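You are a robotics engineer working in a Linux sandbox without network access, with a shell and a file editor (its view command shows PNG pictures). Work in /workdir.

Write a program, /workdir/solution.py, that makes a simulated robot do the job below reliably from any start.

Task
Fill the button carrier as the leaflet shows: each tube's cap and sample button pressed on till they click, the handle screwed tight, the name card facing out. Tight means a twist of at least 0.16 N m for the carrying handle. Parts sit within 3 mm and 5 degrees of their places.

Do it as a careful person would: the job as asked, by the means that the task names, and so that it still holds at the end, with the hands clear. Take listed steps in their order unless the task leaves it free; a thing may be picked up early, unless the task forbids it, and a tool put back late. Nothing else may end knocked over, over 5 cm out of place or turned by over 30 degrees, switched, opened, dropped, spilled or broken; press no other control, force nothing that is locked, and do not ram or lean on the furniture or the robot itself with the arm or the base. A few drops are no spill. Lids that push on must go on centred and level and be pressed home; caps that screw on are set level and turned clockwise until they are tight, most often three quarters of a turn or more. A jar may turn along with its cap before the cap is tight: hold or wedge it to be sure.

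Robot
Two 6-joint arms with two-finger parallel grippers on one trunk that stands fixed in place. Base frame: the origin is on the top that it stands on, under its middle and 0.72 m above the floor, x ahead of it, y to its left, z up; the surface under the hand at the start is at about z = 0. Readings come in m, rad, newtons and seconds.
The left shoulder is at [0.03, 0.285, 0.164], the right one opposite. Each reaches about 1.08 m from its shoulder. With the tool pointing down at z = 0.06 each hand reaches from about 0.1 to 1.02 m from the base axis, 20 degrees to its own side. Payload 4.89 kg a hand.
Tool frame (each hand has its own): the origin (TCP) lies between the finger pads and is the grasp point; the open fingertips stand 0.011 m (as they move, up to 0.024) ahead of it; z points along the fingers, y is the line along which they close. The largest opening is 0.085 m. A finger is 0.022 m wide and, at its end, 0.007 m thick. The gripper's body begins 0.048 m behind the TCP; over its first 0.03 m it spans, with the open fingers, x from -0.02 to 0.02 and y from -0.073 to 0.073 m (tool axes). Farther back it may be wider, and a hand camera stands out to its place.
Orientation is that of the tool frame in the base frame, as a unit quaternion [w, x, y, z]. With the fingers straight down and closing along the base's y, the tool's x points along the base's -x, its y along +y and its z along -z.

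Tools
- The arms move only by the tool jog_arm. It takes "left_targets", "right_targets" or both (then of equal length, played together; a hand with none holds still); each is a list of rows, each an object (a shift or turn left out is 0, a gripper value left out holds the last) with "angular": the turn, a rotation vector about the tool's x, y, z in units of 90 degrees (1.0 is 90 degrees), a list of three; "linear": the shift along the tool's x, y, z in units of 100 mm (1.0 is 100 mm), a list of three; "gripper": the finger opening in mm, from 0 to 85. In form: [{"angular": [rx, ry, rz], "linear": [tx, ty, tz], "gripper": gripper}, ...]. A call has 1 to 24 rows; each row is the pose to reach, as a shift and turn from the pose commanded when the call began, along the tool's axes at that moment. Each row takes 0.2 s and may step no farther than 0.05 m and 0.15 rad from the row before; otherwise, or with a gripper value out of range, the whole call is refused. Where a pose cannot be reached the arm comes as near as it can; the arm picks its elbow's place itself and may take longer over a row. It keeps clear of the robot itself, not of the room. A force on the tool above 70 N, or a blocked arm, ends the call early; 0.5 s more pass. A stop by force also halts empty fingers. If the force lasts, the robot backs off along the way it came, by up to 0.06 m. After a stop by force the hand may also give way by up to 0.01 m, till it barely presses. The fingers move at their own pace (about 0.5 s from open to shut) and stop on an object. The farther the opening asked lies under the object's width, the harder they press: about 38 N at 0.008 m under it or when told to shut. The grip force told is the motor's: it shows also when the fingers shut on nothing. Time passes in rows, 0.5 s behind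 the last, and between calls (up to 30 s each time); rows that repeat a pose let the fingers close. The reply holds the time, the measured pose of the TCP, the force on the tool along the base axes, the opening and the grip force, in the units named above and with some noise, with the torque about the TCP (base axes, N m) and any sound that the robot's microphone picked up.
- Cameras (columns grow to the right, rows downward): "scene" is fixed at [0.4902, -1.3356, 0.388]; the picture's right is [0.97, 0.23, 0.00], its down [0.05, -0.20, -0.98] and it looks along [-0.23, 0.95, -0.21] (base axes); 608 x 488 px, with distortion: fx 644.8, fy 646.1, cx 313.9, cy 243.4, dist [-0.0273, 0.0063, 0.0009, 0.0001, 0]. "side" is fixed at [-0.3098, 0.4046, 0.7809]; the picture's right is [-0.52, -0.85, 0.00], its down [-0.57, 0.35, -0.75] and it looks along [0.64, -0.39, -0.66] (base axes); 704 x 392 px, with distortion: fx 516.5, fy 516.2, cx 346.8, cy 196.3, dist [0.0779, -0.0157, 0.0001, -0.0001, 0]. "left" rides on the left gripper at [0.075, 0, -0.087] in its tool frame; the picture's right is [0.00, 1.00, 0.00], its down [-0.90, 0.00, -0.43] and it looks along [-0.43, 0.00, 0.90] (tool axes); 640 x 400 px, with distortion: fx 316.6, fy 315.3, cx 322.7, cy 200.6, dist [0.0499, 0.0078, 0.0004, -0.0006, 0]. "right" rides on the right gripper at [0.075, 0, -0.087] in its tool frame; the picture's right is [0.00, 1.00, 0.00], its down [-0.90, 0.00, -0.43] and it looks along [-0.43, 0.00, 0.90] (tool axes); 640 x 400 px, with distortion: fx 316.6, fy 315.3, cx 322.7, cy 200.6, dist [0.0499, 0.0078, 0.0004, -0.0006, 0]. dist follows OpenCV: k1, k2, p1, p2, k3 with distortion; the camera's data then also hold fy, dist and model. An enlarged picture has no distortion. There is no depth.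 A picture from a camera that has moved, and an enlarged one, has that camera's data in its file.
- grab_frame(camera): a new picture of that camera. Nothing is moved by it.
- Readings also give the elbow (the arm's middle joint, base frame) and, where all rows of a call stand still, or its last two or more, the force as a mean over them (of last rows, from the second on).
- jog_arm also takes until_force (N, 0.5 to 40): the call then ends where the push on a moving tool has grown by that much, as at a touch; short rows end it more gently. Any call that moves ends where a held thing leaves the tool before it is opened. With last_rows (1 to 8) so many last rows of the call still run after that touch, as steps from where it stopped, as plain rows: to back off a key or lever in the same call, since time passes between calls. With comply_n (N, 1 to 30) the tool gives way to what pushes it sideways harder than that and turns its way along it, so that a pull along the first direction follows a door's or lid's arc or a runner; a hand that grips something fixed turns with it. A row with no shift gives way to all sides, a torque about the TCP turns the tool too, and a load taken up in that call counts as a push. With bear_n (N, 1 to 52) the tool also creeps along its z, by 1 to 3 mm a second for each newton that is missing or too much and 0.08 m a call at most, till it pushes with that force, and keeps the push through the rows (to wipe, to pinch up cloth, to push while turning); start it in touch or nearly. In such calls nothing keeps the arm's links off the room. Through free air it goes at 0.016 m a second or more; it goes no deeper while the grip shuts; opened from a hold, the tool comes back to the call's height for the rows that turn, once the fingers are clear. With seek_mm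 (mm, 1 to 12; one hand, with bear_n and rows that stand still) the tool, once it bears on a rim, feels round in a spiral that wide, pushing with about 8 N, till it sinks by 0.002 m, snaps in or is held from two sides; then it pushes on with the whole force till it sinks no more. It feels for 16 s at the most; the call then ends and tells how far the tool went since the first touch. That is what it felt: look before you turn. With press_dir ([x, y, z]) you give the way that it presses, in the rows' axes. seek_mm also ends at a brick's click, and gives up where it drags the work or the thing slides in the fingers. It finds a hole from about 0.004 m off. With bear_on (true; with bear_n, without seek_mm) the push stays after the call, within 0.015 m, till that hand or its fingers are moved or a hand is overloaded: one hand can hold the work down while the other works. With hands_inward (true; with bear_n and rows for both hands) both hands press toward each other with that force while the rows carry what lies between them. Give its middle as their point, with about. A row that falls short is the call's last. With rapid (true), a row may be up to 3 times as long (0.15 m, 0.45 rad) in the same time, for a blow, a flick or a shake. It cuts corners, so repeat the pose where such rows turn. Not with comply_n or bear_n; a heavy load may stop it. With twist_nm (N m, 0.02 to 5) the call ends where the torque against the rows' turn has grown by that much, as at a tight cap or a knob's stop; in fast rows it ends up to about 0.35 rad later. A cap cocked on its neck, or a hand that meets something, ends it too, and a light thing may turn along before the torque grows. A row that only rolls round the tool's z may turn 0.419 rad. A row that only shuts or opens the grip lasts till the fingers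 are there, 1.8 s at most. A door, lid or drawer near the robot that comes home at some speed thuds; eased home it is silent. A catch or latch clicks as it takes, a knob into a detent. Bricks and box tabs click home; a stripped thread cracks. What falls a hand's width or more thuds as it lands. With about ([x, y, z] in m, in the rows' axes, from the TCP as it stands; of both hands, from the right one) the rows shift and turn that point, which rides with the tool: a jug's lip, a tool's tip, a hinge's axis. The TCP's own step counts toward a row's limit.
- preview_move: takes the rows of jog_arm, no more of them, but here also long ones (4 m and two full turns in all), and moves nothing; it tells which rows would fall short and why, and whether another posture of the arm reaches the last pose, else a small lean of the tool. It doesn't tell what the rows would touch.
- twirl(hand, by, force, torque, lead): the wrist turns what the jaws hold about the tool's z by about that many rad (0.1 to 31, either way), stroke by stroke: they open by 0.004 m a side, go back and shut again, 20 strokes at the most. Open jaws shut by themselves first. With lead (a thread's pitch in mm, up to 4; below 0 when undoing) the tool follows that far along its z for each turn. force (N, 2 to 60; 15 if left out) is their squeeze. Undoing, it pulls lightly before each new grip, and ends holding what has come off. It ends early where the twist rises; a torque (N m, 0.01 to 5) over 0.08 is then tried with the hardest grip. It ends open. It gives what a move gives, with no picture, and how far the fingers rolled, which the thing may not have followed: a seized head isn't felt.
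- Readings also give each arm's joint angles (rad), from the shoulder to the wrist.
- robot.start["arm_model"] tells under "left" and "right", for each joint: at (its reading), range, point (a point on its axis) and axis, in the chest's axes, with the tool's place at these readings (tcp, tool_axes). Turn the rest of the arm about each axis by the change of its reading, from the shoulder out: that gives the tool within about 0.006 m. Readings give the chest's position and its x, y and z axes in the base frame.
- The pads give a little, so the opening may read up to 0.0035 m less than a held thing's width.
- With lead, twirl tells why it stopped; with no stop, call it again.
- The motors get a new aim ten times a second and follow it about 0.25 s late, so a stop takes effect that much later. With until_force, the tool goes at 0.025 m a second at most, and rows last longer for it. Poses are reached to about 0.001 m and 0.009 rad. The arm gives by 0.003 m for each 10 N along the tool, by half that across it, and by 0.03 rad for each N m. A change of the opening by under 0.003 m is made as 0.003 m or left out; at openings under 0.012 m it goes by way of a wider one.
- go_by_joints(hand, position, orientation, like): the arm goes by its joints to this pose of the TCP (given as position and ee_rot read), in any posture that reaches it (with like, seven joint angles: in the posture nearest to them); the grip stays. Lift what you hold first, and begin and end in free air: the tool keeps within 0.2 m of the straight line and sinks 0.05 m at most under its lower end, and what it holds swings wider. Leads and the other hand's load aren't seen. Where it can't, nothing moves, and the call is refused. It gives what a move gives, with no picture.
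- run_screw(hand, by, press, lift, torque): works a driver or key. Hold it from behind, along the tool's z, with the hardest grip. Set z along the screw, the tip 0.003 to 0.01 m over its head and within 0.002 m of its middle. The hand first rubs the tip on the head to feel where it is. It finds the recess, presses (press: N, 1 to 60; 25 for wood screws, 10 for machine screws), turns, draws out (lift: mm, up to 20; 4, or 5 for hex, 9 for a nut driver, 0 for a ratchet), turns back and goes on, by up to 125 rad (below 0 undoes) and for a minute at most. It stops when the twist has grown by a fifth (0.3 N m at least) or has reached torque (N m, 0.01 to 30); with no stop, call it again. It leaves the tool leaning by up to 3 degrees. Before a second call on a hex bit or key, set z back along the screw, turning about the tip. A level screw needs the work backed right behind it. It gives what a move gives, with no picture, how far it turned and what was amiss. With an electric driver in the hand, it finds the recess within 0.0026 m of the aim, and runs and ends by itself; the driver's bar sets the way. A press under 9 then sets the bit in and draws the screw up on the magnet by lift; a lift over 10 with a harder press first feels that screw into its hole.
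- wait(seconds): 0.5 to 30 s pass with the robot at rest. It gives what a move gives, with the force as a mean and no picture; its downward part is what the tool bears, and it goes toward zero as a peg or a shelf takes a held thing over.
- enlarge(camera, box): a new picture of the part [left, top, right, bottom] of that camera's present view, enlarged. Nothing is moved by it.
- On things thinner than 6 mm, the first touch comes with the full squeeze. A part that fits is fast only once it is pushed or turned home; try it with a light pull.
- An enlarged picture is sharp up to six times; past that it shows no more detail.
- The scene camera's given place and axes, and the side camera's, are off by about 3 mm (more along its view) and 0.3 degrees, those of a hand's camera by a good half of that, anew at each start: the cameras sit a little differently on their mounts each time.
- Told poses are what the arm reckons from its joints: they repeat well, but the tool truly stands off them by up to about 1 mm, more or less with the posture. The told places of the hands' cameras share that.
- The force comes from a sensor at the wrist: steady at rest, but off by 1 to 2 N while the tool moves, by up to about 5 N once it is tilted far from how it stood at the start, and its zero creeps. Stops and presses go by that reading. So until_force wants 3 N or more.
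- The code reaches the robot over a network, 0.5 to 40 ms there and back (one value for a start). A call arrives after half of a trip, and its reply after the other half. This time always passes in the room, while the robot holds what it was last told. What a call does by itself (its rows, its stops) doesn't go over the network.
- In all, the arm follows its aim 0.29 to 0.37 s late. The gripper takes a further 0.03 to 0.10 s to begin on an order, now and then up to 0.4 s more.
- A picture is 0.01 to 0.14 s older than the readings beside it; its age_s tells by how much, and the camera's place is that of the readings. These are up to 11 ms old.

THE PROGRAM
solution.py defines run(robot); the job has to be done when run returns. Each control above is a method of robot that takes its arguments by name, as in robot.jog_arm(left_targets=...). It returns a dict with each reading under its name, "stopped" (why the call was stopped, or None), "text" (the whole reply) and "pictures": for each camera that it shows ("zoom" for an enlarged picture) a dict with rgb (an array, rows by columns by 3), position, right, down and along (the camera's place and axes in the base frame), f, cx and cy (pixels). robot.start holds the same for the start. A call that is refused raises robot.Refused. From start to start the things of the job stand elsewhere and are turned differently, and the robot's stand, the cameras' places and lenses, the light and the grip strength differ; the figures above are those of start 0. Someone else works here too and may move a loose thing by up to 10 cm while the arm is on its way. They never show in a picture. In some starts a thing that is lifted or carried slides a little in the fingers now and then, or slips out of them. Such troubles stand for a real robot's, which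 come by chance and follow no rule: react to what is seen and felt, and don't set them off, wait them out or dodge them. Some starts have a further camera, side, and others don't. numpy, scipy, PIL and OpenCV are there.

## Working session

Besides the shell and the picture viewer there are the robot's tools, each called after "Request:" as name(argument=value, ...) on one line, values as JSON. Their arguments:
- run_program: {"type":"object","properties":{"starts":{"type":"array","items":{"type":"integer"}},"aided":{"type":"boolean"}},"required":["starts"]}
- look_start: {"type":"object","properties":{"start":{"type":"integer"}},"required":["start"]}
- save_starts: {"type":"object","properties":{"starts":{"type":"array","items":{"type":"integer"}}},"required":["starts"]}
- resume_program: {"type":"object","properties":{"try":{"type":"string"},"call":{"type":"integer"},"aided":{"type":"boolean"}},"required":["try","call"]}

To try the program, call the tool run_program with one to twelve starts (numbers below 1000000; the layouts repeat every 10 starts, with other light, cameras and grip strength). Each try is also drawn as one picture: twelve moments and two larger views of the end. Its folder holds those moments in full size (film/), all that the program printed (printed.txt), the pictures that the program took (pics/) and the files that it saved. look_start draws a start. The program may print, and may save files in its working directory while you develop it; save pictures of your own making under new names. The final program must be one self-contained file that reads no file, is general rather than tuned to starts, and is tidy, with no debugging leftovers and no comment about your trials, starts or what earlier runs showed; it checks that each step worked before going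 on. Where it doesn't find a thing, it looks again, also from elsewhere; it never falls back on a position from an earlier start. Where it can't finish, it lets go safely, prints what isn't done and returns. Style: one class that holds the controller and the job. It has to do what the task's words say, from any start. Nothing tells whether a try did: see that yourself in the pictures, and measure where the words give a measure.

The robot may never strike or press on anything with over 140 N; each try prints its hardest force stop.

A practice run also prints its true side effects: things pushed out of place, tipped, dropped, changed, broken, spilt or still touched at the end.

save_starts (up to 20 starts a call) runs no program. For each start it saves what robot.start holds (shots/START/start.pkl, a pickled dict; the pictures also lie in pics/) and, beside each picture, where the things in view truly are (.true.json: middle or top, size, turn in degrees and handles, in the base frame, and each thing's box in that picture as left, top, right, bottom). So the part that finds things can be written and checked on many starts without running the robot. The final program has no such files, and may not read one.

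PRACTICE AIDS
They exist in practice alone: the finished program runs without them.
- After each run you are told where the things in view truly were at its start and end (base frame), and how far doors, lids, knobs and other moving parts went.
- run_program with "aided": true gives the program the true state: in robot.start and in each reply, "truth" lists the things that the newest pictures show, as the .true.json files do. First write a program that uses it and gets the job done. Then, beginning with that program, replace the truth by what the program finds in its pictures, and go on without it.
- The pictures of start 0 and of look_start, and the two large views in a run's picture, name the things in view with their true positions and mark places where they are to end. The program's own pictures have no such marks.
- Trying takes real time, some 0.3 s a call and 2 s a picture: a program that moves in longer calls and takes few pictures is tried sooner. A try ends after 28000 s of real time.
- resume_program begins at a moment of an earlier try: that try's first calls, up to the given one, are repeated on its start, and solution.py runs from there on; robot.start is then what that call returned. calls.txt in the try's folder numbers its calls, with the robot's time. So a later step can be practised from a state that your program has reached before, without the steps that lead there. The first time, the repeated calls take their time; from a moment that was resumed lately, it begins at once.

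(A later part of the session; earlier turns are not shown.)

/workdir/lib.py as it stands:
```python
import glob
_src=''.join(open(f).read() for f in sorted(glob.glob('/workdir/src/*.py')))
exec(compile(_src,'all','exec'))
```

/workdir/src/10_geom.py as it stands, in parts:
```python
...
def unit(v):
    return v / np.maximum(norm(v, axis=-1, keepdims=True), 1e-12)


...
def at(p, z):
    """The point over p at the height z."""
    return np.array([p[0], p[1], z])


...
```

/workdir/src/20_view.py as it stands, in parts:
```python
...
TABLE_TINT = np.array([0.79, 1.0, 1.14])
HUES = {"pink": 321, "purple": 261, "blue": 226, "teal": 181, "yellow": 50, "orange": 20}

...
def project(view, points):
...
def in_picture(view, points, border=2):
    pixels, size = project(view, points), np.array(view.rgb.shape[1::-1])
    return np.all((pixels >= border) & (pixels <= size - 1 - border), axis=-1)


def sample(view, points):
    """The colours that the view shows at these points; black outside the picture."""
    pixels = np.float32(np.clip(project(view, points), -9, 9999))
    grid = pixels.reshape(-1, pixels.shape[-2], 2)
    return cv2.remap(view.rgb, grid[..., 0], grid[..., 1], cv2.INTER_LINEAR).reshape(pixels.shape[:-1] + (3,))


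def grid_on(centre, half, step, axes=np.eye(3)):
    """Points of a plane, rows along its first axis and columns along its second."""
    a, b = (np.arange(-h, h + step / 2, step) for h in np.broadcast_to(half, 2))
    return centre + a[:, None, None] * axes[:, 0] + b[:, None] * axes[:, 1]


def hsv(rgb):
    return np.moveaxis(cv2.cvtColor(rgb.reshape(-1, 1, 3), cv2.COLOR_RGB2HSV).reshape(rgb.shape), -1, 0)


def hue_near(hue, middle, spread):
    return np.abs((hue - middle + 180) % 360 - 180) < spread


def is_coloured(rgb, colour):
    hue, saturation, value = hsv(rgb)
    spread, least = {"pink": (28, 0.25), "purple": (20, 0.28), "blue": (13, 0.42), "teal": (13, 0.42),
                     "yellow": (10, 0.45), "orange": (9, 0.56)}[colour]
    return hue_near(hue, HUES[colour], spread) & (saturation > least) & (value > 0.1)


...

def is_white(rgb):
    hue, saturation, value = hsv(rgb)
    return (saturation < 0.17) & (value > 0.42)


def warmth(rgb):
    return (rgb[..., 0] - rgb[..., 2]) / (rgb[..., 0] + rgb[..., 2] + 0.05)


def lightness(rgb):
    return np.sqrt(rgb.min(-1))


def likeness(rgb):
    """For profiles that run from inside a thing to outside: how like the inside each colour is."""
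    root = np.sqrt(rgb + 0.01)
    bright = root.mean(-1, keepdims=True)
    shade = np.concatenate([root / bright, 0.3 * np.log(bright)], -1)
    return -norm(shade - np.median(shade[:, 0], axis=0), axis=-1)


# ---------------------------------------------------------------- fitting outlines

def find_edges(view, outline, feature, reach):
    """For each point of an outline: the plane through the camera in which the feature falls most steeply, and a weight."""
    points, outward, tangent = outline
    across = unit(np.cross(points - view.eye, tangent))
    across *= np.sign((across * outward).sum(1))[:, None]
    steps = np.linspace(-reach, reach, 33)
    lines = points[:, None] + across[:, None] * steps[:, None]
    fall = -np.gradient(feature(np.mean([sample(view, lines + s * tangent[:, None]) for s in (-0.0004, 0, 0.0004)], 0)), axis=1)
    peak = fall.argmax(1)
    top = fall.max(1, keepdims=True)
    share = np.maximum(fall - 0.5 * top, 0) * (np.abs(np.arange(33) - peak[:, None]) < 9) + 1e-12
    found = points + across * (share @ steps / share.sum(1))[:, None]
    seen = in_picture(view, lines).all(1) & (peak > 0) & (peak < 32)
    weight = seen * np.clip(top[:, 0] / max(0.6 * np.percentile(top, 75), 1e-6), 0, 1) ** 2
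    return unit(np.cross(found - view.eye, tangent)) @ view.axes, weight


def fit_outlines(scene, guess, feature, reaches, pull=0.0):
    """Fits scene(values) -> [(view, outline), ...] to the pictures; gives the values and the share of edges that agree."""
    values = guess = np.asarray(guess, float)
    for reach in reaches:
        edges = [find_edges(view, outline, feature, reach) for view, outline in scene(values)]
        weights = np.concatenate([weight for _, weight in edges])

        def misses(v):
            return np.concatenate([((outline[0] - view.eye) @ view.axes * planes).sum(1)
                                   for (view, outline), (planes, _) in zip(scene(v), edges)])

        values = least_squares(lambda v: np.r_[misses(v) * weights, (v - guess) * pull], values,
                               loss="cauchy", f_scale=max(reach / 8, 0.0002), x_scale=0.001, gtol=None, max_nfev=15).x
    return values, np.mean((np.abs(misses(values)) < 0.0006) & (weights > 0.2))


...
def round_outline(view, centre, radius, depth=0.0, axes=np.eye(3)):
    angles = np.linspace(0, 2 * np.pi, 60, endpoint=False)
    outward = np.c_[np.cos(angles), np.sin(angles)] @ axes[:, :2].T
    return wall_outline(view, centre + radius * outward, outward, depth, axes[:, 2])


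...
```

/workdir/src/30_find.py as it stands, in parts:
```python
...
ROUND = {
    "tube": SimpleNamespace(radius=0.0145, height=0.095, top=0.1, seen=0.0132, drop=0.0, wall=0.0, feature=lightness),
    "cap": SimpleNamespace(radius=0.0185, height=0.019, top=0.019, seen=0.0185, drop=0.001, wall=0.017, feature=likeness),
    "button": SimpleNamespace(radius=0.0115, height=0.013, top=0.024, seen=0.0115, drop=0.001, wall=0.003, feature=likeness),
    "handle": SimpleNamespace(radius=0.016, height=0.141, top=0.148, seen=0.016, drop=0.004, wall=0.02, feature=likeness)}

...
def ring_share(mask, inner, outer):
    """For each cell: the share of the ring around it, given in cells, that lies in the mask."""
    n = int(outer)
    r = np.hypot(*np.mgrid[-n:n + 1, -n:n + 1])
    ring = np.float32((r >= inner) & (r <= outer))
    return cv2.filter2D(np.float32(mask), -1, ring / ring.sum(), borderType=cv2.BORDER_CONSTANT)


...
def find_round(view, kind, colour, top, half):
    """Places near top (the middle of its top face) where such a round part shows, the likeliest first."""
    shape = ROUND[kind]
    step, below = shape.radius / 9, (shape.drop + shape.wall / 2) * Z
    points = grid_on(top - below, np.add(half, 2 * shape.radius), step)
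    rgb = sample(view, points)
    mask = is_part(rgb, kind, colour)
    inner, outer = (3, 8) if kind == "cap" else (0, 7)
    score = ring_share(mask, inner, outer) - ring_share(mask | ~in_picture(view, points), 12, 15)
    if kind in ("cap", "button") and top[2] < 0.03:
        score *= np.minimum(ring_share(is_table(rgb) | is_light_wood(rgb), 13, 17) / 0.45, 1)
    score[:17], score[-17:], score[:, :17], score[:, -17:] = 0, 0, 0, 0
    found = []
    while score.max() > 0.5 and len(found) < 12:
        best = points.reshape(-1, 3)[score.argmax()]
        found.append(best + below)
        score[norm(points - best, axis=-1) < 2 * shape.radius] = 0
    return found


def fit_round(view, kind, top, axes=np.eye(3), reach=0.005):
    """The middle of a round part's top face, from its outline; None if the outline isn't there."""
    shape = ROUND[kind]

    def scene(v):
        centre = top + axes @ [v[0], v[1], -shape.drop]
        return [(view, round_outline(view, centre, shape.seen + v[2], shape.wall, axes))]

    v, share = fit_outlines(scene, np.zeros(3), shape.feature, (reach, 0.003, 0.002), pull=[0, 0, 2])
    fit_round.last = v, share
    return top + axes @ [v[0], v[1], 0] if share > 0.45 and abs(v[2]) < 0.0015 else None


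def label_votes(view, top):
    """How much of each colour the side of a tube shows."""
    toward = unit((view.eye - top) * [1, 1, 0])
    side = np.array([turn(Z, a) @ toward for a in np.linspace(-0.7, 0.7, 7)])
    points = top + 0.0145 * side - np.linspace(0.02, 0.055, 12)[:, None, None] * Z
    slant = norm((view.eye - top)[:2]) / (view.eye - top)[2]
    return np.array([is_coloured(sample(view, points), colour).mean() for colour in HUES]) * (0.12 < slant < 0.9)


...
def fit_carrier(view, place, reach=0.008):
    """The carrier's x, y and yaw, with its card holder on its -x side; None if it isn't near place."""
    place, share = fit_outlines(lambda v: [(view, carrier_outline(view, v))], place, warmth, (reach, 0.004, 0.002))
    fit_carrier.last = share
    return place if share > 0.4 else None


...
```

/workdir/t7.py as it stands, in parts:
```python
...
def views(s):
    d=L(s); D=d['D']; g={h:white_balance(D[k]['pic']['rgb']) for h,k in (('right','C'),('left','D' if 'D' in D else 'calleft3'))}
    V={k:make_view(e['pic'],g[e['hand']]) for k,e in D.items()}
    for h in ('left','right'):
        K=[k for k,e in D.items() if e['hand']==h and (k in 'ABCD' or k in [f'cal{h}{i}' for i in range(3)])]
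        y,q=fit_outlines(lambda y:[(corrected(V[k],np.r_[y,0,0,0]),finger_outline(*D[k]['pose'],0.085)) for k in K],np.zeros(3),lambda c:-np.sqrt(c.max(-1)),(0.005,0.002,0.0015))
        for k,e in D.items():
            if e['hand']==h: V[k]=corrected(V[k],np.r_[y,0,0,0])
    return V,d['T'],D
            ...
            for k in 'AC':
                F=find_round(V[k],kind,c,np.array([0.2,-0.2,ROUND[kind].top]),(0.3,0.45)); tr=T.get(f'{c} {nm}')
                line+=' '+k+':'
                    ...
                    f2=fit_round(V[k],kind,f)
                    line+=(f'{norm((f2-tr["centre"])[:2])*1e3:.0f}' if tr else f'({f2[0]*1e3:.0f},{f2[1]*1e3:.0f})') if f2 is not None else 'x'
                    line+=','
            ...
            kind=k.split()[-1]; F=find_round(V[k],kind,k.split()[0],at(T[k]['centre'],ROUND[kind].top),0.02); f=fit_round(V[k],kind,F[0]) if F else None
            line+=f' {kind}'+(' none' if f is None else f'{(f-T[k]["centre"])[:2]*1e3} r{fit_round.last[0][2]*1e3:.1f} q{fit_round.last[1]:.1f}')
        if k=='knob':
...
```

View /workdir/v/a.png

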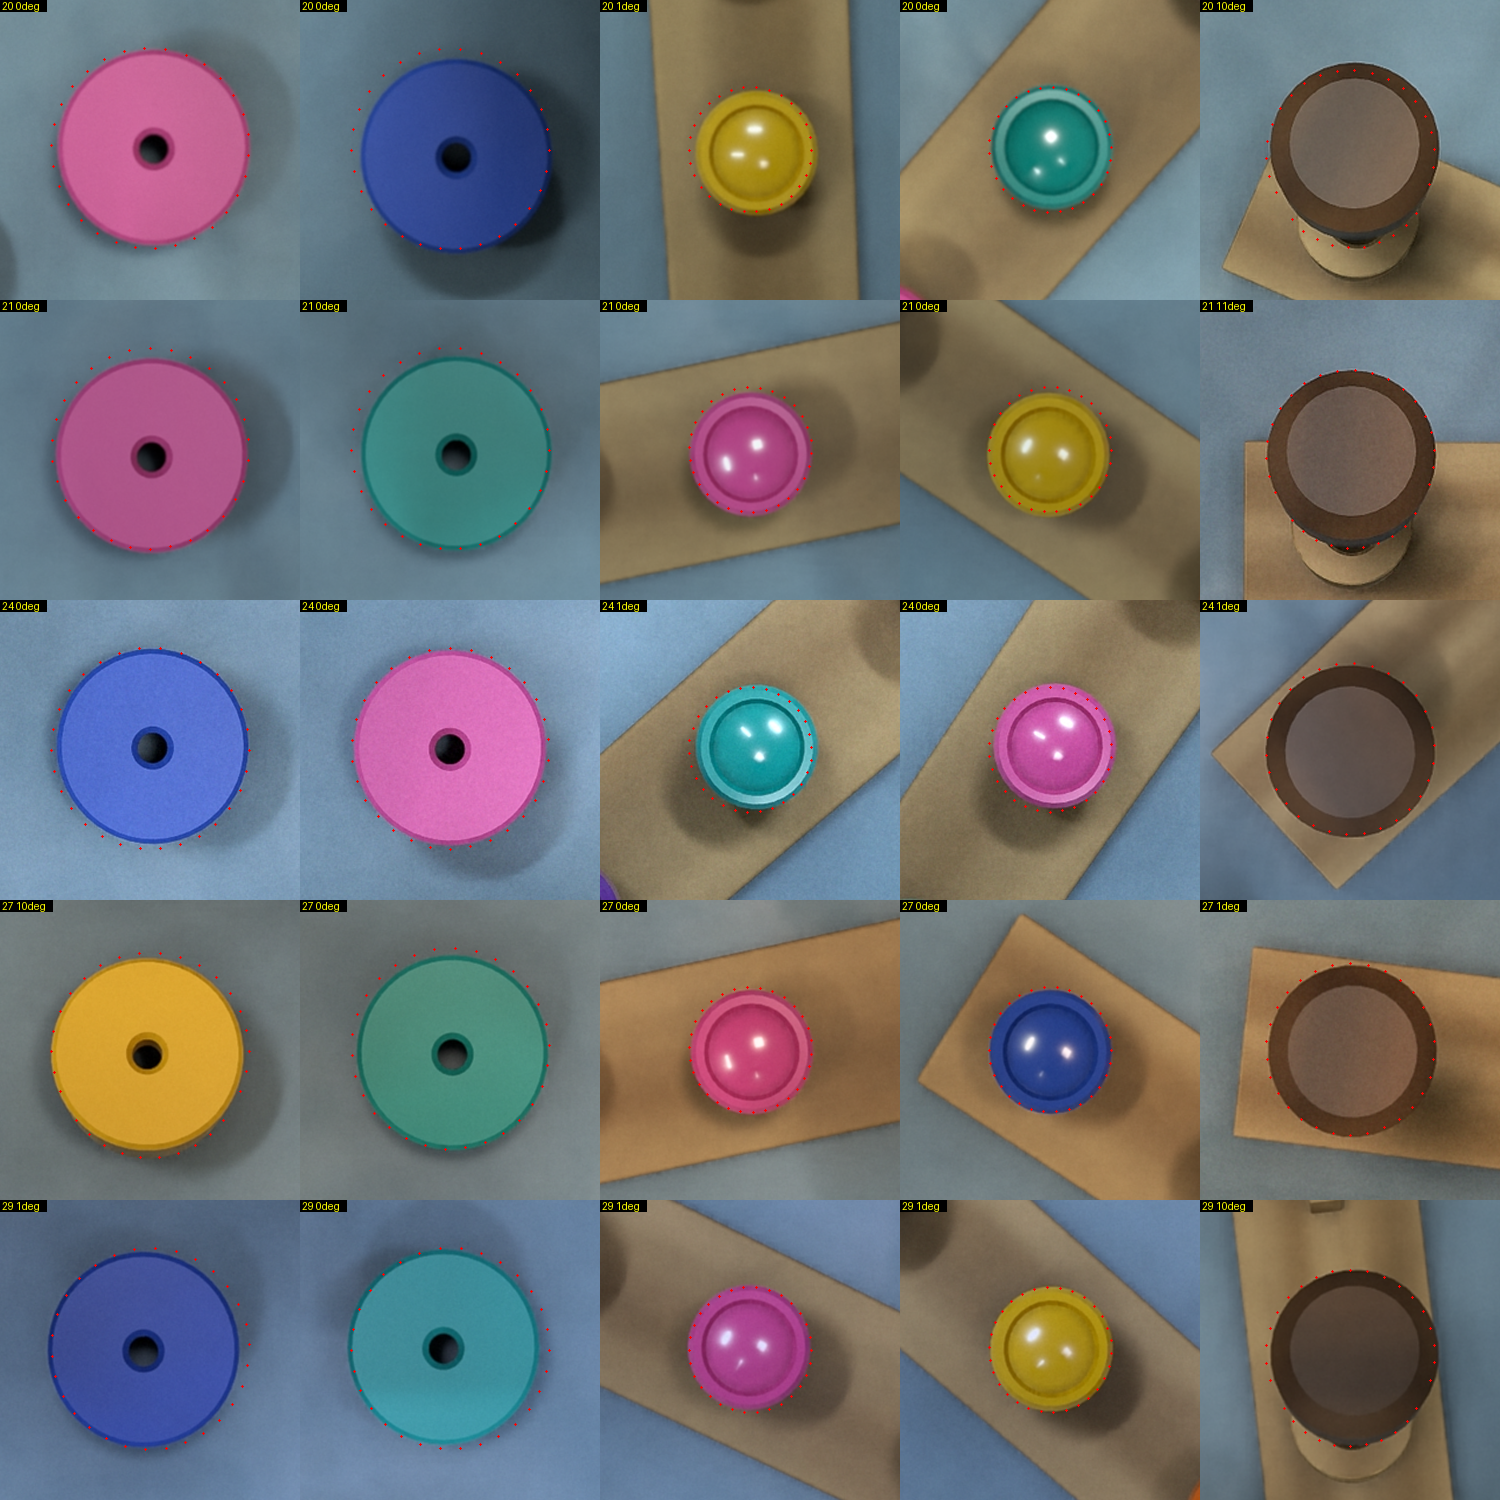

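```bash
cd /workdir; python3 - <<'E'
s=open('src/20_view.py').read()
a=s.index('def warmth'); b=s.index('def fit_outlines')
s=s[:a]+'''def warmth(rgb):
    return (rgb[..., 0] - rgb[..., 2]) / (rgb[..., 0] + rgb[..., 2] + 0.05)


# ---------------------------------------------------------------- fitting outlines

# Each of these rates, for lines of colours that run from inside a thing to outside, where its edge is.

def wood_edge(lines):
    return -np.gradient(warmth(lines), axis=1)


def white_edge(lines):
    return -np.gradient(np.sqrt(lines.min(-1)), axis=1)


def black_edge(lines):
    return np.gradient(np.sqrt(lines.max(-1)), axis=1)


def colour_edge(lines):
    root = np.sqrt(lines + 0.01)
    bright = root.mean(-1, keepdims=True)
    return norm(np.gradient(np.concatenate([root / bright, 0.5 * np.log(bright)], -1), axis=1), axis=-1)


def scan_across(view, outline, edge, reach, count=33):
    """Lines across an outline: their directions, the steps along them, and the edge's strength (about 1 at best) there."""
    points, outward, tangent = outline
    across = unit(np.cross(points - view.eye, tangent))
    across *= np.sign((across * outward).sum(1))[:, None]
    steps = np.linspace(-reach, reach, count)
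    lines = points[:, None] + across[:, None] * steps[:, None]
    strength = edge(np.mean([sample(view, lines + s * tangent[:, None]) for s in np.linspace(-0.0006, 0.0006, 5)], 0))
    strength = np.maximum(strength, 0) * in_picture(view, lines).all(1)[:, None]
    return across, steps, strength / max(np.percentile(strength.max(1), 70), 1e-6)


def best_shift(view, outline, edge, reach, axes):
    """The shift along the first two axes that lays the outline on the most edges, and how much it stands out."""
    across, steps, strength = scan_across(view, outline, edge, 1.5 * reach, 61)
    shifts = grid_on(np.zeros(3), reach, reach / 20, axes).reshape(-1, 3)
    cells = np.rint((shifts @ across.T - steps[0]) / (steps[1] - steps[0])).astype(int)
    score = np.minimum(strength, 0.6)[np.arange(len(across)), cells].mean(1)
    return shifts[score.argmax()], score.max() / max(np.median(score), 1e-6)


def find_edges(view, outline, edge, reach):
    """For each point of an outline: the plane through the camera in which its edge lies, and a weight."""
    across, steps, strength = scan_across(view, outline, edge, reach)
    peak, top = strength.argmax(1), strength.max(1)
    share = np.maximum(strength - 0.6 * top[:, None], 0) * (np.abs(np.arange(len(steps)) - peak[:, None]) < 9) + 1e-12
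    found = outline[0] + across * (share @ steps / share.sum(1))[:, None]
    weight = (peak > 0) * (peak < len(steps) - 1) * np.minimum(top / 0.5, 1) ** 2
    return unit(np.cross(found - view.eye, outline[2])) @ view.axes, weight


'''+s[b:].replace('feature','edge')
open('src/20_view.py','w').write(s)
s=open('src/30_find.py').read()
s=s.replace('feature=lightness','edge=white_edge').replace('feature=likeness','edge=colour_edge').replace('place, warmth,','place, wood_edge,')
s=s.replace('seen=0.0185, drop=0.001','seen=0.018, drop=0.001').replace('seen=0.016, drop=0.004, wall=0.02','seen=0.016, drop=0.004, wall=0.006').replace('seen=0.0132','seen=0.0131')
a=s.index('def fit_round'); b=s.index('def label_votes')
s=s[:a]+'''def fit_round(view, kind, top, axes=np.eye(3), reach=0.005):
    """The middle of a round part's top face, from its outline; None if the outline isn't there."""
    shape = ROUND[kind]

    def scene(v):
        centre = top + axes @ [v[0], v[1], -shape.drop]
        return [(view, round_outline(view, centre, shape.seen + v[2], shape.wall, axes))]

    shift, clarity = best_shift(*scene(np.zeros(3))[0], shape.edge, reach, axes)
    narrow = max(0.0012, 2.5 * norm(top - view.eye) / view.lens[0, 0])
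    v, share = fit_outlines(scene, shift @ axes, shape.edge, (narrow, narrow), pull=[0, 0, 2])
    fit_round.last = v, share, clarity
    return top + axes @ [v[0], v[1], 0] if clarity > 1.5 and share > 0.35 else None


'''+s[b:]
open('src/30_find.py','w').write(s)
s=open('t7.py').read()
s=s.replace("lambda c:-np.sqrt(c.max(-1))","black_edge").replace("q{fit_round.last[1]:.1f}","q{fit_round.last[1]:.1f} c{fit_round.last[2]:.1f}").replace("np.array([0.2,-0.2,ROUND[kind].top]),(0.3,0.45)","np.array([0.17,-0.28,ROUND[kind].top]),(0.19,0.25)")
s=s.replace("""line+=(f'{norm((f2-tr["centre"])[:2])*1e3:.0f}' if tr else f'({f2[0]*1e3:.0f},{f2[1]*1e3:.0f})') if f2 is not None else 'x'""","""line+=(f'{norm((f-tr["centre"])[:2])*1e3:.0f}' if tr else f'({f[0]*1e3:.0f},{f[1]*1e3:.0f})')+('' if f2 is not None else 'x')""")
open('t7.py','w').write(s)
E
time python3 t7.py 2>&1 | sed 's/np.float64//g; s/array//g' | grep -v tubes | cut -c1-260
```

```text
20 carrier [206.6 -27.1  -0.1] 0.58 0.1
   cap | pi A:4x, C:5x, | pu A:3x, C:5, | bl A: C:5, | te A:4x, C:4, | ye A:6,138x, C:4x,143x, | or A:(303,-349)x, C:(66,-183)x,
   button | pi A:5x,87x, C:6x,86x,75x, | pu A:(294,-197)x,(243,-342)x, C:(232,-332),(236,-359)x, | bl A:2x,267, C:285x,282, | te A:2x,111x,89x, C:114x, | ye A:5x,137x,379x, C:6x,381x,148x,149x, | or A:(301,-349)x, C:(75,-171)x,(302,-350)x,
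   knob [(([-3.9,  4.8]), True), (([  81.4, -114.3]), True), (([ 166.8, -116.1]), True), (([ 113.4, -242.3]), False)]
   close cap[-0.1  0.6] r0.0 q1.0 c7.4 cap[-1.2  1.4] r-0.1 q1.0 c6.7 button[-1.2  0.6] r-0.1 q1.0 c3.0 button[-0.1  0.5] r-0.2 q1.0 c3.9 tube[-0.1  0.1] r-0.1 q1.0 c9.0 tube[-0.2  0.8] r-0.1 q1.0 c9.1 knob[-1.4  0.4] r-0.0 q0.9 c5.0
21 carrier [210.3 -25.6   0.5] 0.63 0.1
   cap | pi A:2, C:3, | pu A:4, C:2, | bl A: C:1, | te A:3, C: | ye A:243x, C:3x,249x, | or A:(297,-359)x, C:(73,-129)x,
   button | pi A:2x,74x, C:3x,87,89x, | pu A:(307,-208)x,(219,-401)x,(206,-420), C:(213,-389)x,(210,-418)x, | bl A:1x,319, C:338,334x, | te A:1x,75x,97, C:95x, | ye A:2x, C:1x,384x,244x,244x, | or A:(296,-358), C:(69,-133)x,(298,-358)x,
   knob [(([-3.1,  2.5]), True), (([  96.5, -120.1]), False), (([ 178.2, -161. ]), False), (([ 180. , -120.1]), False), (([ 180. , -248.1]), False)]
   close cap[1.2 0.2] r-0.0 q1.0 c7.4 cap[1.3 0.5] r-0.3 q1.0 c7.2 button[ 0.8 -0.2] r-0.0 q1.0 c4.0 button[1. 0.] r-0.2 q1.0 c3.0 tube[ 0.2 -0.6] r-0.1 q1.0 c8.4 tube[-0.  -0.2] r-0.1 q1.0 c8.8 knob[0.2 0.2] r0.0 q0.8 c5.2
22 carrier [209.3 -24.7   0.2] 0.83 0.1
   cap | pi A:1,130x, C:5, | pu A:3, C:1, | bl A:2, C: | te A: C:3, | ye A:268x, C:2, | or A: C:
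   button | pi A:3x,120x, C:122, | pu A:(321,-128),(133,-308)x, C:(321,-128),(142,-283),(136,-308)x, | bl A:1,158x, C:5x, | te A:3,216, C:2,223,240, | ye A: C:260,272x, | or A:(333,-273), C:
   knob [(([-4.2, -0.3]), True)]
   close cap[0.1 0.2] r-0.0 q1.0 c8.1 cap[-0.5  1.5] r-0.1 q0.8 c6.7 button[0.1 1.3] r-0.1 q1.0 c4.7 button[-0.4  1.3] r-0.1 q0.9 c2.9 tube[0.3 0.5] r-0.0 q1.0 c7.6 tube[0.7 0.4] r-0.1 q1.0 c8.1 knob none
23 carrier [208.4 -26.9  -0.1] 0.63 0.1
   cap | pi A:5,90x, C:4,93x, | pu A:6, C:4, | bl A: C:4, | te A:4, C: | ye A:4, C:3x, | or A: C:(73,-121),
   button | pi A:4,84x, C:2x,101,87x, | pu A:(307,-231)x,(229,-381)x, C:(221,-370),(225,-398)x, | bl A:4x, C:379,378, | te A:2,148x,125x, C: | ye A:2x,162x, C:174,168x, | or A:(313,-381)x, C:(313,-381)x,(82,-111)x,
   knob [(([-5.5,  2.3]), True), (([  14., -284.]), False), (([  12.2, -237.7]), False)]
   close cap[0.4 0.8] r-0.1 q1.0 c7.5 cap[ 0.7 -0. ] r-0.2 q0.8 c6.1 button[-0.1  1.3] r0.0 q1.0 c3.9 button[0.3 0.2] r-0.1 q1.0 c4.3 tube[-0.1 -0.3] r0.1 q1.0 c8.8 tube[0.1 0.4] r-0.1 q1.0 c8.0 knob[-1.   0.1] r0.0 q1.0 c4.1
24 carrier [158.4  74.8   0.2] 0.63 0.1
   cap | pi A:4, C:6, | pu A:6, C:4, | bl A: C:5, | te A:5, C:5, | ye A:195x, C:5, | or A: C:(66,-121)x,
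   button | pi A:1x,98x,110, C:4,99x,110x, | pu A:(269,-69),(152,-299)x, C:(269,-69),(144,-282),(135,-308)x, | bl A:3, C:3,216x,220x, | te A:1,94x,113x, C:3,111x,102x, | ye A:4x, C:192x,208x, | or A:(259,-217)x, C:(77,-111)x,
   knob [(([-5.4,  4.1]), True), (([ 154.6, -173.7]), False), (([209.7, -45.7]), False)]
   close cap[-0.6  0.1] r-0.1 q1.0 c7.1 cap[-0.  -0.2] r-0.0 q1.0 c7.6 button[-0.5 -1.2] r-0.1 q0.9 c3.9 button[-0.3 -1. ] r0.0 q1.0 c3.9 tube[-0.3  0.1] r-0.1 q1.0 c8.3 tube[-0.4 -0.2] r-0.1 q1.0 c8.1 knob[ 0.3 -0.4] r0.0 q1.0 c4.5
25 carrier [209.5 -25.8   0.4] 0.64 0.1
   cap | pi A:3,108x, C:2,112x, | pu A:4, C:3, | bl A: C:3, | te A:2, C:2, | ye A: C:3x, | or A:(190,-181), C:
   button | pi A:3,110x, C:2,118,105x, | pu A:(316,-251),(161,-315)x,(142,-328), C:(151,-303),(146,-327)x, | bl A:2x,271, C:327x,292,277, | te A:3,171x,193x, C:194x,179x, | ye A:1x, C:314,316x, | or A:(306,-402),(187,-179)x, C:(305,-397)x,
   knob [(([-3. ,  3.7]), True), (([141. , -95.8]), False), (([224.6, -97.6]), False), (([ 141. , -227.4]), False), (([ 224.6, -225.6]), False), (([ 224.6, -138.5]), False), (([ 142.8, -190. ]), False), (([ 142.8, -136.7]), False)]
   close cap[-0.2  0.4] r-0.1 q0.8 c6.6 cap[ 1.1 -0.5] r-0.3 q1.0 c6.8 button[ 1.  -0.1] r-0.1 q1.0 c4.6 button[0.4 0.1] r-0.1 q1.0 c2.8 tube[ 0.1 -0. ] r-0.0 q1.0 c9.6 tube[0.3 0.9] r-0.1 q1.0 c8.6 knob[ 0.7 -0.9] r0.1 q0.9 c4.7
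26 carrier [210.4 -25.6   0.3] 0.56 0.1
   cap | pi A:2,84x, C:1, | pu A:4, C:3, | bl A:5, C:2, | te A:6, C:1, | ye A:292x, C:3x, | or A:(192,-232),(336,-376)x, C:(192,-234)x,
   button | pi A:2x,76x, C:77x, | pu A:(338,-221)x,(264,-393)x,(251,-412)x, C:(256,-382),(264,-410)x, | bl A:2x,212,214x, C:232,214x, | te A:2,217x, C:230,241, | ye A:2x, C:414x,288,440x,294x, | or A:(333,-373)x,(204,-232)x, C:(193,-235)x,(333,-372)x,
   knob [(([-1.4,  0.3]), True), (([121.2, -67.3]), False)]
   close cap[ 0.2 -0.5] r-0.2 q1.0 c7.5 cap[0.8 0.5] r-0.2 q1.0 c8.3 button[-0.2  0.1] r-0.1 q1.0 c4.6 button[-0.1 -0. ] r-0.2 q1.0 c3.1 tube[0.7 0.2] r-0.0 q1.0 c7.6 tube[0.3 0.7] r-0.0 q1.0 c8.0 knob[ 0.9 -1.4] r-0.0 q1.0 c3.6
27 carrier [209.1  23.9   0.2] 0.69 0.1
   cap | pi A:3, C:2, | pu A:3, C:3, | bl A: C:3, | te A:3, C:3, | ye A:3,120x, C:2,123x, | or A:(292,-322)x, C:(50,-105),
   button | pi A:4x,74x, C:66x, | pu A:(303,-168)x,(242,-323)x, C:(302,-170)x,(230,-310),(238,-336)x, | bl A:1x, C:1,278x,275, | te A:2x,86x,107x, C:105x, | ye A:2x,112x,129x, C:3x,123,119x, | or A:(294,-317), C:(60,-94)x,(296,-320)x,
   knob [(([  36.5, -319.7]), False)]
   close cap[ 0.7 -0.3] r-0.2 q0.8 c6.1 cap[ 0.8 -0.3] r-0.2 q1.0 c7.7 button[0.5 0.1] r-0.0 q1.0 c3.9 button[0.3 0.2] r-0.1 q1.0 c4.8 tube[-0.5 -0.4] r-0.1 q1.0 c7.5 tube[-0.3 -0.6] r-0.1 q1.0 c8.2 knob[0.3 0.4] r-0.0 q1.0 c4.1
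28 carrier [160.2  74.4   0.2] 0.76 0.1
   cap | pi A:2, C:3, | pu A:4, C:1, | bl A:5, C:3, | te A:3, C:3, | ye A:241x, C:2x, | or A: C:(31,-107)x,
   button | pi A:3x,56x, C:76x,61, | pu A:(266,-124)x,(175,-294)x, C:(265,-122),(164,-280),(159,-304)x, | bl A:2,208,231x, C:1,232x,226x, | te A:1x,66,88x, C:82x,86x, | ye A:1x, C:3x,232x,247x, | or A:(259,-271), C:(43,-97)x,
   knob [(([-3.9,  3.7]), True), (([ 209.5, -190.1]), False)]
   close cap[-0.2  1.5] r-0.1 q0.8 c7.0 cap[0.3 1.5] r-0.2 q1.0 c7.4 button[1.4 0.5] r-0.1 q1.0 c4.9 button[0.6 0.5] r-0.1 q1.0 c4.1 tube[0.1 0.1] r0.0 q1.0 c9.8 tube[-0.1  0.6] r0.0 q1.0 c9.5
29 carrier [208.3 -27.    0.4] 0.63 0.1
   cap | pi A:6,72x, C:5, | pu A:5, C:2, | bl A:5, C: | te A:4, C:6, | ye A:6, C:5x, | or A:(132,-187), C:(134,-189)x,
   button | pi A:5x,85x, C:6x,83,75x, | pu A:(296,-223)x,(239,-370)x, C:(230,-359),(229,-387)x, | bl A:4x,288x,306x, C: | te A:3x,129x,151x, C:151,141x, | ye A:4x,150x,157, C:161,3x,404x,159x, | or A:(307,-369),(146,-194)x, C:(307,-375)x,(137,-176)x,
   knob [(([1.2, 0.7]), False), (([ 191.4, -138. ]), False), (([ 106.1, -139.7]), False), (([ 107.8, -267.7]), False), (([ 109.6, -177.1]), False)]
   close cap[-0.8 -1.1] r-0.1 q1.0 c7.5 cap[-1.3  0.3] r-0.2 q1.0 c7.5 button[-0.2 -0.5] r-0.0 q1.0 c4.3 button[-0.2 -0. ] r-0.2 q1.0 c2.9 tube[-0.3 -0.5] r0.1 q1.0 c8.1 tube[-0.  -0.1] r0.1 q1.0 c8.3 knob[0.8 0.2] r0.0 q0.9 c4.7
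real	0m22.994s
user	0m21.962s
sys	0m0.654s
```

```bash
cd /workdir; cat > t9.py <<'E'
from t7 import *
np.set_printoptions(precision=2,suppress=True,linewidth=190)
S={}
def add(n,rgb):
    h,s,v=hsv(np.median(rgb.reshape(-1,3),0)[None].astype('float32')); S.setdefault(n,[]).append([(h[0]+60)%360-60,s[0],v[0],s[0]*v[0]])
C={0:(210,-25),4:(160,75),8:(160,75),7:(210,25)}
prof=[]
for s in range(20,30):
    V,T,D=views(s); c=T['name card']; a=np.radians(c['yaw']); d=np.array([np.cos(a),np.sin(a),0]); kn=at(c['centre']+0.115*d,0.148)
    p=np.r_[C.get(s%10,C[0]),28]/1000
    for k,v in V.items():
        if k in 'ACD' or 'cal' in k:
            for o in ((0.02,0.034,0),(-0.02,-0.034,0),(0,0.07,0)):
                G=grid_on(p+o,0.004,0.002)
                if in_picture(v,G).all() and project(v,G)[...,1].max()<240: add('carrier',sample(v,G))
        if k in('C','knob'): add('knob',sample(v,grid_on(kn,0.006,0.002))); add('plate',sample(v,grid_on(at(kn-0.04*d,0.007),0.006,0.002)))
        if k in 'A':
            add('strip',sample(v,grid_on(at(np.array(T['pink sample button']['centre'])/2+np.array(T['teal sample button']['centre'])/2,0.005),0.004,0.002)))
            add('orange button',sample(v,grid_on(at(np.array(T['pink sample button']['centre'])/2+np.array(T['yellow sample button']['centre'])/2,0.024),0.006,0.001)))
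        for n,t in T.items():
            if 'tube' in n and (k=='D' or k==n):
                top=at(t['centre'],0.1); sl=norm((v.eye-top)[:2])/(v.eye-top)[2]
                add('tubetop',sample(v,grid_on(top,0.006,0.002)))
                if sl>0.2:
                    to=unit((v.eye-top)*[1,1,0]); P=top+0.0145*to-np.linspace(0.035,0.045,5)[:,None]*Z; add(n,sample(v,P))
                    if k==n and sl>0.25: prof.append((n[:2],''.join('#' if x else '.' for x in is_coloured(sample(v,top+0.0145*to-np.arange(0,0.08,0.002)[:,None]*Z),n.split()[0]))))
    if s in(22,25): add('orange cap glare',sample(V['C'],grid_on(np.array([0.073,-0.117,0.019]) if s==22 else np.array([.19,-.175,.019]),0.006,0.002)))
for n,a in S.items(): print(n,len(a),*np.percentile(a,[0,10,50,90,100],axis=0).T)
for p in prof[:8]: print(p)
E
python3 t9.py
```

```text
carrier 264 [22.42 25.51 27.46 30.36 34.89] [0.13 0.18 0.28 0.38 0.43] [0.13 0.2  0.32 0.45 0.59] [0.03 0.05 0.09 0.14 0.21]
strip 10 [38.82 39.05 39.86 41.59 42.56] [0.3  0.31 0.34 0.35 0.36] [0.49 0.49 0.56 0.66 0.76] [0.16 0.17 0.19 0.22 0.23]
orange button 10 [19.84 19.99 20.95 23.22 28.17] [0.59 0.61 0.64 0.68 0.73] [0.7  0.73 0.81 0.89 0.91] [0.46 0.47 0.52 0.55 0.56]
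knob 19 [24.29 24.61 26.14 28.16 29.89] [0.17 0.18 0.27 0.33 0.36] [0.25 0.28 0.35 0.41 0.47] [0.06 0.06 0.08 0.12 0.13]
plate 19 [ 26.98  38.13  39.62  51.64 186.34] [0.08 0.28 0.36 0.38 0.39] [0.32 0.34 0.48 0.65 0.71] [0.03 0.09 0.17 0.23 0.26]
tubetop 74 [154.05 164.28 178.13 188.8  208.76] [0.03 0.05 0.07 0.08 0.13] [0.61 0.73 0.87 0.98 1.07] [0.03 0.04 0.05 0.08 0.14]
pink button tube 13 [-46.47 -40.13 -25.   -16.61 -14.14] [0.26 0.41 0.52 0.59 0.6 ] [0.26 0.28 0.39 0.43 0.45] [0.07 0.15 0.2  0.23 0.25]
yellow button tube 9 [40.77 43.15 44.89 47.94 50.39] [0.55 0.58 0.65 0.73 0.77] [0.3  0.3  0.36 0.39 0.43] [0.19 0.19 0.24 0.27 0.28]
teal button tube 10 [150.58 155.09 166.94 177.03 183.32] [0.34 0.35 0.49 0.66 0.66] [0.23 0.24 0.27 0.33 0.35] [0.08 0.09 0.13 0.21 0.22]
blue button tube 8 [224.5  224.87 226.09 228.61 228.74] [0.39 0.49 0.64 0.68 0.71] [0.25 0.26 0.39 0.48 0.5 ] [0.13 0.15 0.23 0.3  0.35]
purple button tube 9 [261.63 262.62 266.46 271.22 277.72] [0.23 0.36 0.46 0.53 0.54] [0.27 0.27 0.29 0.33 0.34] [0.07 0.1  0.14 0.16 0.18]
orange button tube 9 [20.44 20.54 20.77 22.73 24.38] [0.56 0.57 0.71 0.81 0.82] [0.34 0.34 0.37 0.43 0.48] [0.19 0.21 0.27 0.3  0.3 ]
orange cap glare 2 [24.17 24.67 26.66 28.64 29.14] [0.54 0.54 0.54 0.54 0.55] [0.93 0.93 0.93 0.93 0.93] [0.51 0.51 0.51 0.51 0.51]
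('or', '....####.##############.##..##..........')
('bl', '.####.....############..................')
('pi', '.#######.#############..................')
('or', '.........#############..................')
('te', '.#######.#############..................')
('or', '######.##############..#...#............')
('or', '..####################..##.#............')
('pi', '.######################.................')
```

```bash
cd /workdir; python3 - <<'E'
s=open('src/20_view.py').read()
s=s.replace('''HUES = {"pink": 321, "purple": 261, "blue": 226, "teal": 181, "yellow": 50, "orange": 20}''',
'''# For each colour: its hue, how far the hue may be off, and its least saturation.
COLOURS = {"pink": (322, 30, 0.25), "purple": (264, 22, 0.25), "blue": (228, 12, 0.4),
           "teal": (174, 19, 0.38), "yellow": (54, 13, 0.47), "orange": (21, 12, 0.48)}''')
a=s.index('    spread, least = {"pink"'); b=s.index('def is_white')
s=s[:a]+'''    middle, spread, least = COLOURS[colour]
    return hue_near(hue, middle, spread) & (saturation > least) & (value > 0.1)


def is_table(rgb):
    hue, saturation, value = hsv(rgb)
    return hue_near(hue, 204, 14) & (saturation > 0.18) & (saturation < 0.46) & (value > 0.2)


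def is_light_wood(rgb):
    hue, saturation, value = hsv(rgb)
    return hue_near(hue, 42, 8) & (saturation > 0.2) & (saturation < 0.5) & (value > 0.15)


def is_dark_wood(rgb):
    hue, saturation, value = hsv(rgb)
    return hue_near(hue, 12, 22) & (saturation > 0.08) & (saturation < 0.56) & (value > 0.08) & (value < 0.7)


'''+s[b:]
open('src/20_view.py','w').write(s)
s=open('src/30_find.py').read()
s=s.replace('HUES','COLOURS').replace('np.linspace(0.02, 0.055, 12)','np.linspace(0.02, 0.042, 12)')
s=s.replace('''    inner, outer = (3, 8) if kind == "cap" else (0, 7)
    score = ring_share(mask, inner, outer) - ring_share(mask | ~in_picture(view, points), 12, 15)
''','''    score = ring_share(mask, 5 if kind == "cap" else 0, 7.5) - 2 * ring_share(mask | ~in_picture(view, points), 13, 16)
''').replace('13, 17) / 0.45','13, 16) / 0.45')
s=s.replace('''    while score.max() > 0.5 and len(found) < 12:
        best = points.reshape(-1, 3)[score.argmax()]
        found.append(best + below)
        score[norm(points - best, axis=-1) < 2 * shape.radius] = 0
''','''    while score.max() > 0.55 and len(found) < 12:
        around = norm(points - points.reshape(-1, 3)[score.argmax()], axis=-1) < 2 * shape.radius
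        found.append(points[around & (score > 0.85 * score.max())].mean(0) + below)
        score[around] = 0
''')
open('src/30_find.py','w').write(s)
s=open('t7.py').read().replace('HUES','COLOURS')
open('t7.py','w').write(s)
E
time python3 t7.py 2>&1 | sed 's/np.float64//g; s/array//g' | grep -v "close cap.*knob\[" | cut -c1-220
```

```text
20 carrier [206.6 -27.1  -0.1] 0.58 0.1
   cap | pi A:3x, C:5x, | pu A:3x, C:4, | bl A: C:5, | te A:2x, C:5, | ye A:4x,140x, C:4x,142x, | or A:(303,-350)x, C:(66,-183)x,
   button | pi A:2x, C:6x, | pu A:(295,-197)x, C: | bl A:2x, C: | te A:1x, C:114x, | ye A:3x, C:5x, | or A:(303,-347)x, C:(300,-346)x,
   knob [(([-1.7, -0.6]), True)]
   tubes [('pu', (1.0), 1), ('or', (0.6), 0), ('bl', (0.8), 0), ('pi', (1.0), 0), ('te', (0.9), 1), ('ye', (0.9), 1), None, None, None, None, None]
21 carrier [210.3 -25.6   0.5] 0.63 0.1
   cap | pi A:1x, C:2, | pu A:2, C:2, | bl A: C:2, | te A:1, C: | ye A: C:2x,250x, | or A:(298,-358)x, C:(72,-129)x,
   button | pi A:1x, C: | pu A:(308,-207)x, C: | bl A:1x, C: | te A:2x, C:94x, | ye A:2x, C:1x,384x, | or A:(298,-356)x, C:(297,-354)x,
   knob [(([ 1.4, -0.9]), True)]
   tubes [('or', (0.9), 1), ('bl', (0.9), 2), ('pu', (1.0), 2), ('ye', (0.8), 1), ('pi', (1.0), 1), ('te', (0.9), 1), None, None]
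22 carrier [209.4 -24.6   0.3] 0.79 0.1
   cap | pi A:0, C:6, | pu A:1, C:1, | bl A:1, C: | te A: C:0, | ye A: C:1x, | or A: C:(76,-111),
   button | pi A:0x, C: | pu A:(323,-126)x, C:(323,-126), | bl A:0, C:4, | te A:1, C:0, | ye A:1x, C: | or A:(333,-276)x, C:
   knob [(([-0.1, -0.3]), True)]
   tubes [('pi', (0.0), 70), ('pi', (0.8), 1), ('bl', (0.8), 1), ('pu', (0.9), 2), ('te', (0.2), 1), ('pi', (0.0), 98), ('pi', (0.0), 268), None]
23 carrier [208.4 -26.9  -0.1] 0.63 0.1
   cap | pi A:3, C:3, | pu A:3, C:4, | bl A: C:3, | te A:2, C: | ye A:3, C:3x, | or A:(317,-383)x, C:(72,-121),(318,-387),
   button | pi A:1x, C:2x, | pu A:(308,-230)x, C: | bl A:3x, C: | te A:1, C: | ye A:1x, C: | or A:(316,-379)x, C:(315,-378)x,
   knob [(([-1.1, -2.2]), False)]
   tubes [('or', (0.3), 1), ('pi', (0.0), 96), ('pu', (0.9), 1), ('te', (0.9), 1), ('pi', (1.0), 1), ('ye', (0.8), 1), None, None, ('pi', (0.0), 112), None]
24 carrier [158.4  74.8   0.2] 0.63 0.1
   cap | pi A:2, C:2x, | pu A:3, C:3, | bl A: C:3, | te A:1, C:3, | ye A: C:3x, | or A: C:(67,-120)x,
   button | pi A:2x, C:5x, | pu A:(270,-68), C:(270,-67)x, | bl A:1, C:3, | te A:2, C:2, | ye A:1x, C: | or A:(259,-219)x, C:
   knob [(([-0.1, -1.1]), False)]
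   tubes [('pi', (0.0), 70), ('ye', (0.7), 0), ('pi', (1.0), 1), ('pu', (0.9), 2), ('bl', (0.2), 1), ('te', (0.8), 1), None, None]
25 carrier [209.5 -25.8   0.4] 0.64 0.1
   cap | pi A:1, C:2, | pu A:2, C:2, | bl A: C:3, | te A:1, C:2, | ye A: C:2x, | or A:(190,-181), C:(189,-179),(307,-407)x,
   button | pi A:1x, C:1x, | pu A:(318,-251)x, C: | bl A:3x, C:326x, | te A:1, C: | ye A: C: | or A:(305,-399)x, C:(305,-397)x,(189,-169)x,
   knob [(([ 1.2, -1.4]), False)]
   tubes [('or', (0.9), 1), ('ye', (0.5), 1), ('pi', (1.0), 2), ('pu', (1.0), 2), ('bl', (1.0), 2), ('te', (0.8), 2), ('pi', (0.0), 119), None, None, ('pi', (0.0), 146)]
26 carrier [210.4 -25.6   0.3] 0.56 0.1
   cap | pi A:1, C:2, | pu A:2, C:3, | bl A:1, C:2, | te A: C:3, | ye A: C:3x, | or A:(192,-231),(336,-375)x, C:(193,-233)x,
   button | pi A:1x, C: | pu A:(337,-222)x, C: | bl A:3x, C: | te A:2x, C: | ye A:1x, C:414x, | or A:(335,-372)x, C:(332,-371)x,
   knob [(([ 2. , -1.9]), True)]
   tubes [('pi', (1.0), 3), ('pu', (0.9), 3), ('or', (0.8), 2), ('bl', (0.6), 3), ('ye', (0.8), 3), ('te', (0.9), 3)]
27 carrier [209.1  23.9   0.2] 0.69 0.1
   cap | pi A:1, C:2, | pu A:2, C:2, | bl A: C:4, | te A:1, C:5, | ye A:2,121x, C:2x, | or A:(295,-321)x, C:(50,-104),
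   button | pi A:1x, C: | pu A:(304,-170)x, C:(304,-169)x, | bl A:1x, C:1, | te A:1x, C:106x, | ye A:0x, C:1x, | or A:(295,-319), C:(295,-317)x,
   knob [(([-0.8, -2.3]), True)]
   tubes [('pi', (0.0), 71), ('pu', (0.0), 71), ('pu', (0.8), 2), ('te', (0.7), 1), ('pi', (1.0), 1), ('ye', (0.5), 1), None, None]
28 carrier [160.2  74.4   0.2] 0.76 0.1
   cap | pi A:1, C:3, | pu A:1, C:1, | bl A:6, C:1, | te A:1, C:1, | ye A:243x, C:2x, | or A: C:(31,-106),
   button | pi A:1x, C: | pu A:(267,-123)x, C:(267,-122), | bl A:1, C:1, | te A:2x, C: | ye A:2, C:2x, | or A:(261,-273), C:
   knob [(([ 1.6, -0.6]), False)]
   tubes [('pi', (1.0), 1), ('pu', (1.0), 2), ('or', (1.0), 1), ('bl', (1.0), 2), ('ye', (1.0), 1), ('te', (1.0), 1), None, None]
   close cap[-0.2  1.5] r-0.1 q0.8 c6.5 cap[0.3 1.5] r-0.2 q1.0 c7.4 button[1.3 0.4] r-0.0 q1.0 c5.0 button[0.6 0.6] r-0.0 q1.0 c4.2 tube[0.1 0.1] r0.0 q1.0 c10.0 tube[-0.1  0.6] r0.0 q1.0 c9.6
29 carrier [208.3 -27.    0.4] 0.63 0.1
   cap | pi A:3, C:5, | pu A:3, C:3, | bl A:2, C: | te A:1, C:3, | ye A:3x, C:4x, | or A:(133,-187), C:(133,-190)x,
   button | pi A:2x, C:6x, | pu A:(296,-223)x, C: | bl A:4x, C: | te A:1x, C: | ye A:1x, C: | or A:(307,-372)x, C:(306,-371)x,
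   knob [(([ 0.9, -1.6]), False)]
real	0m20.276s
user	0m18.678s
sys	0m0.670s
```

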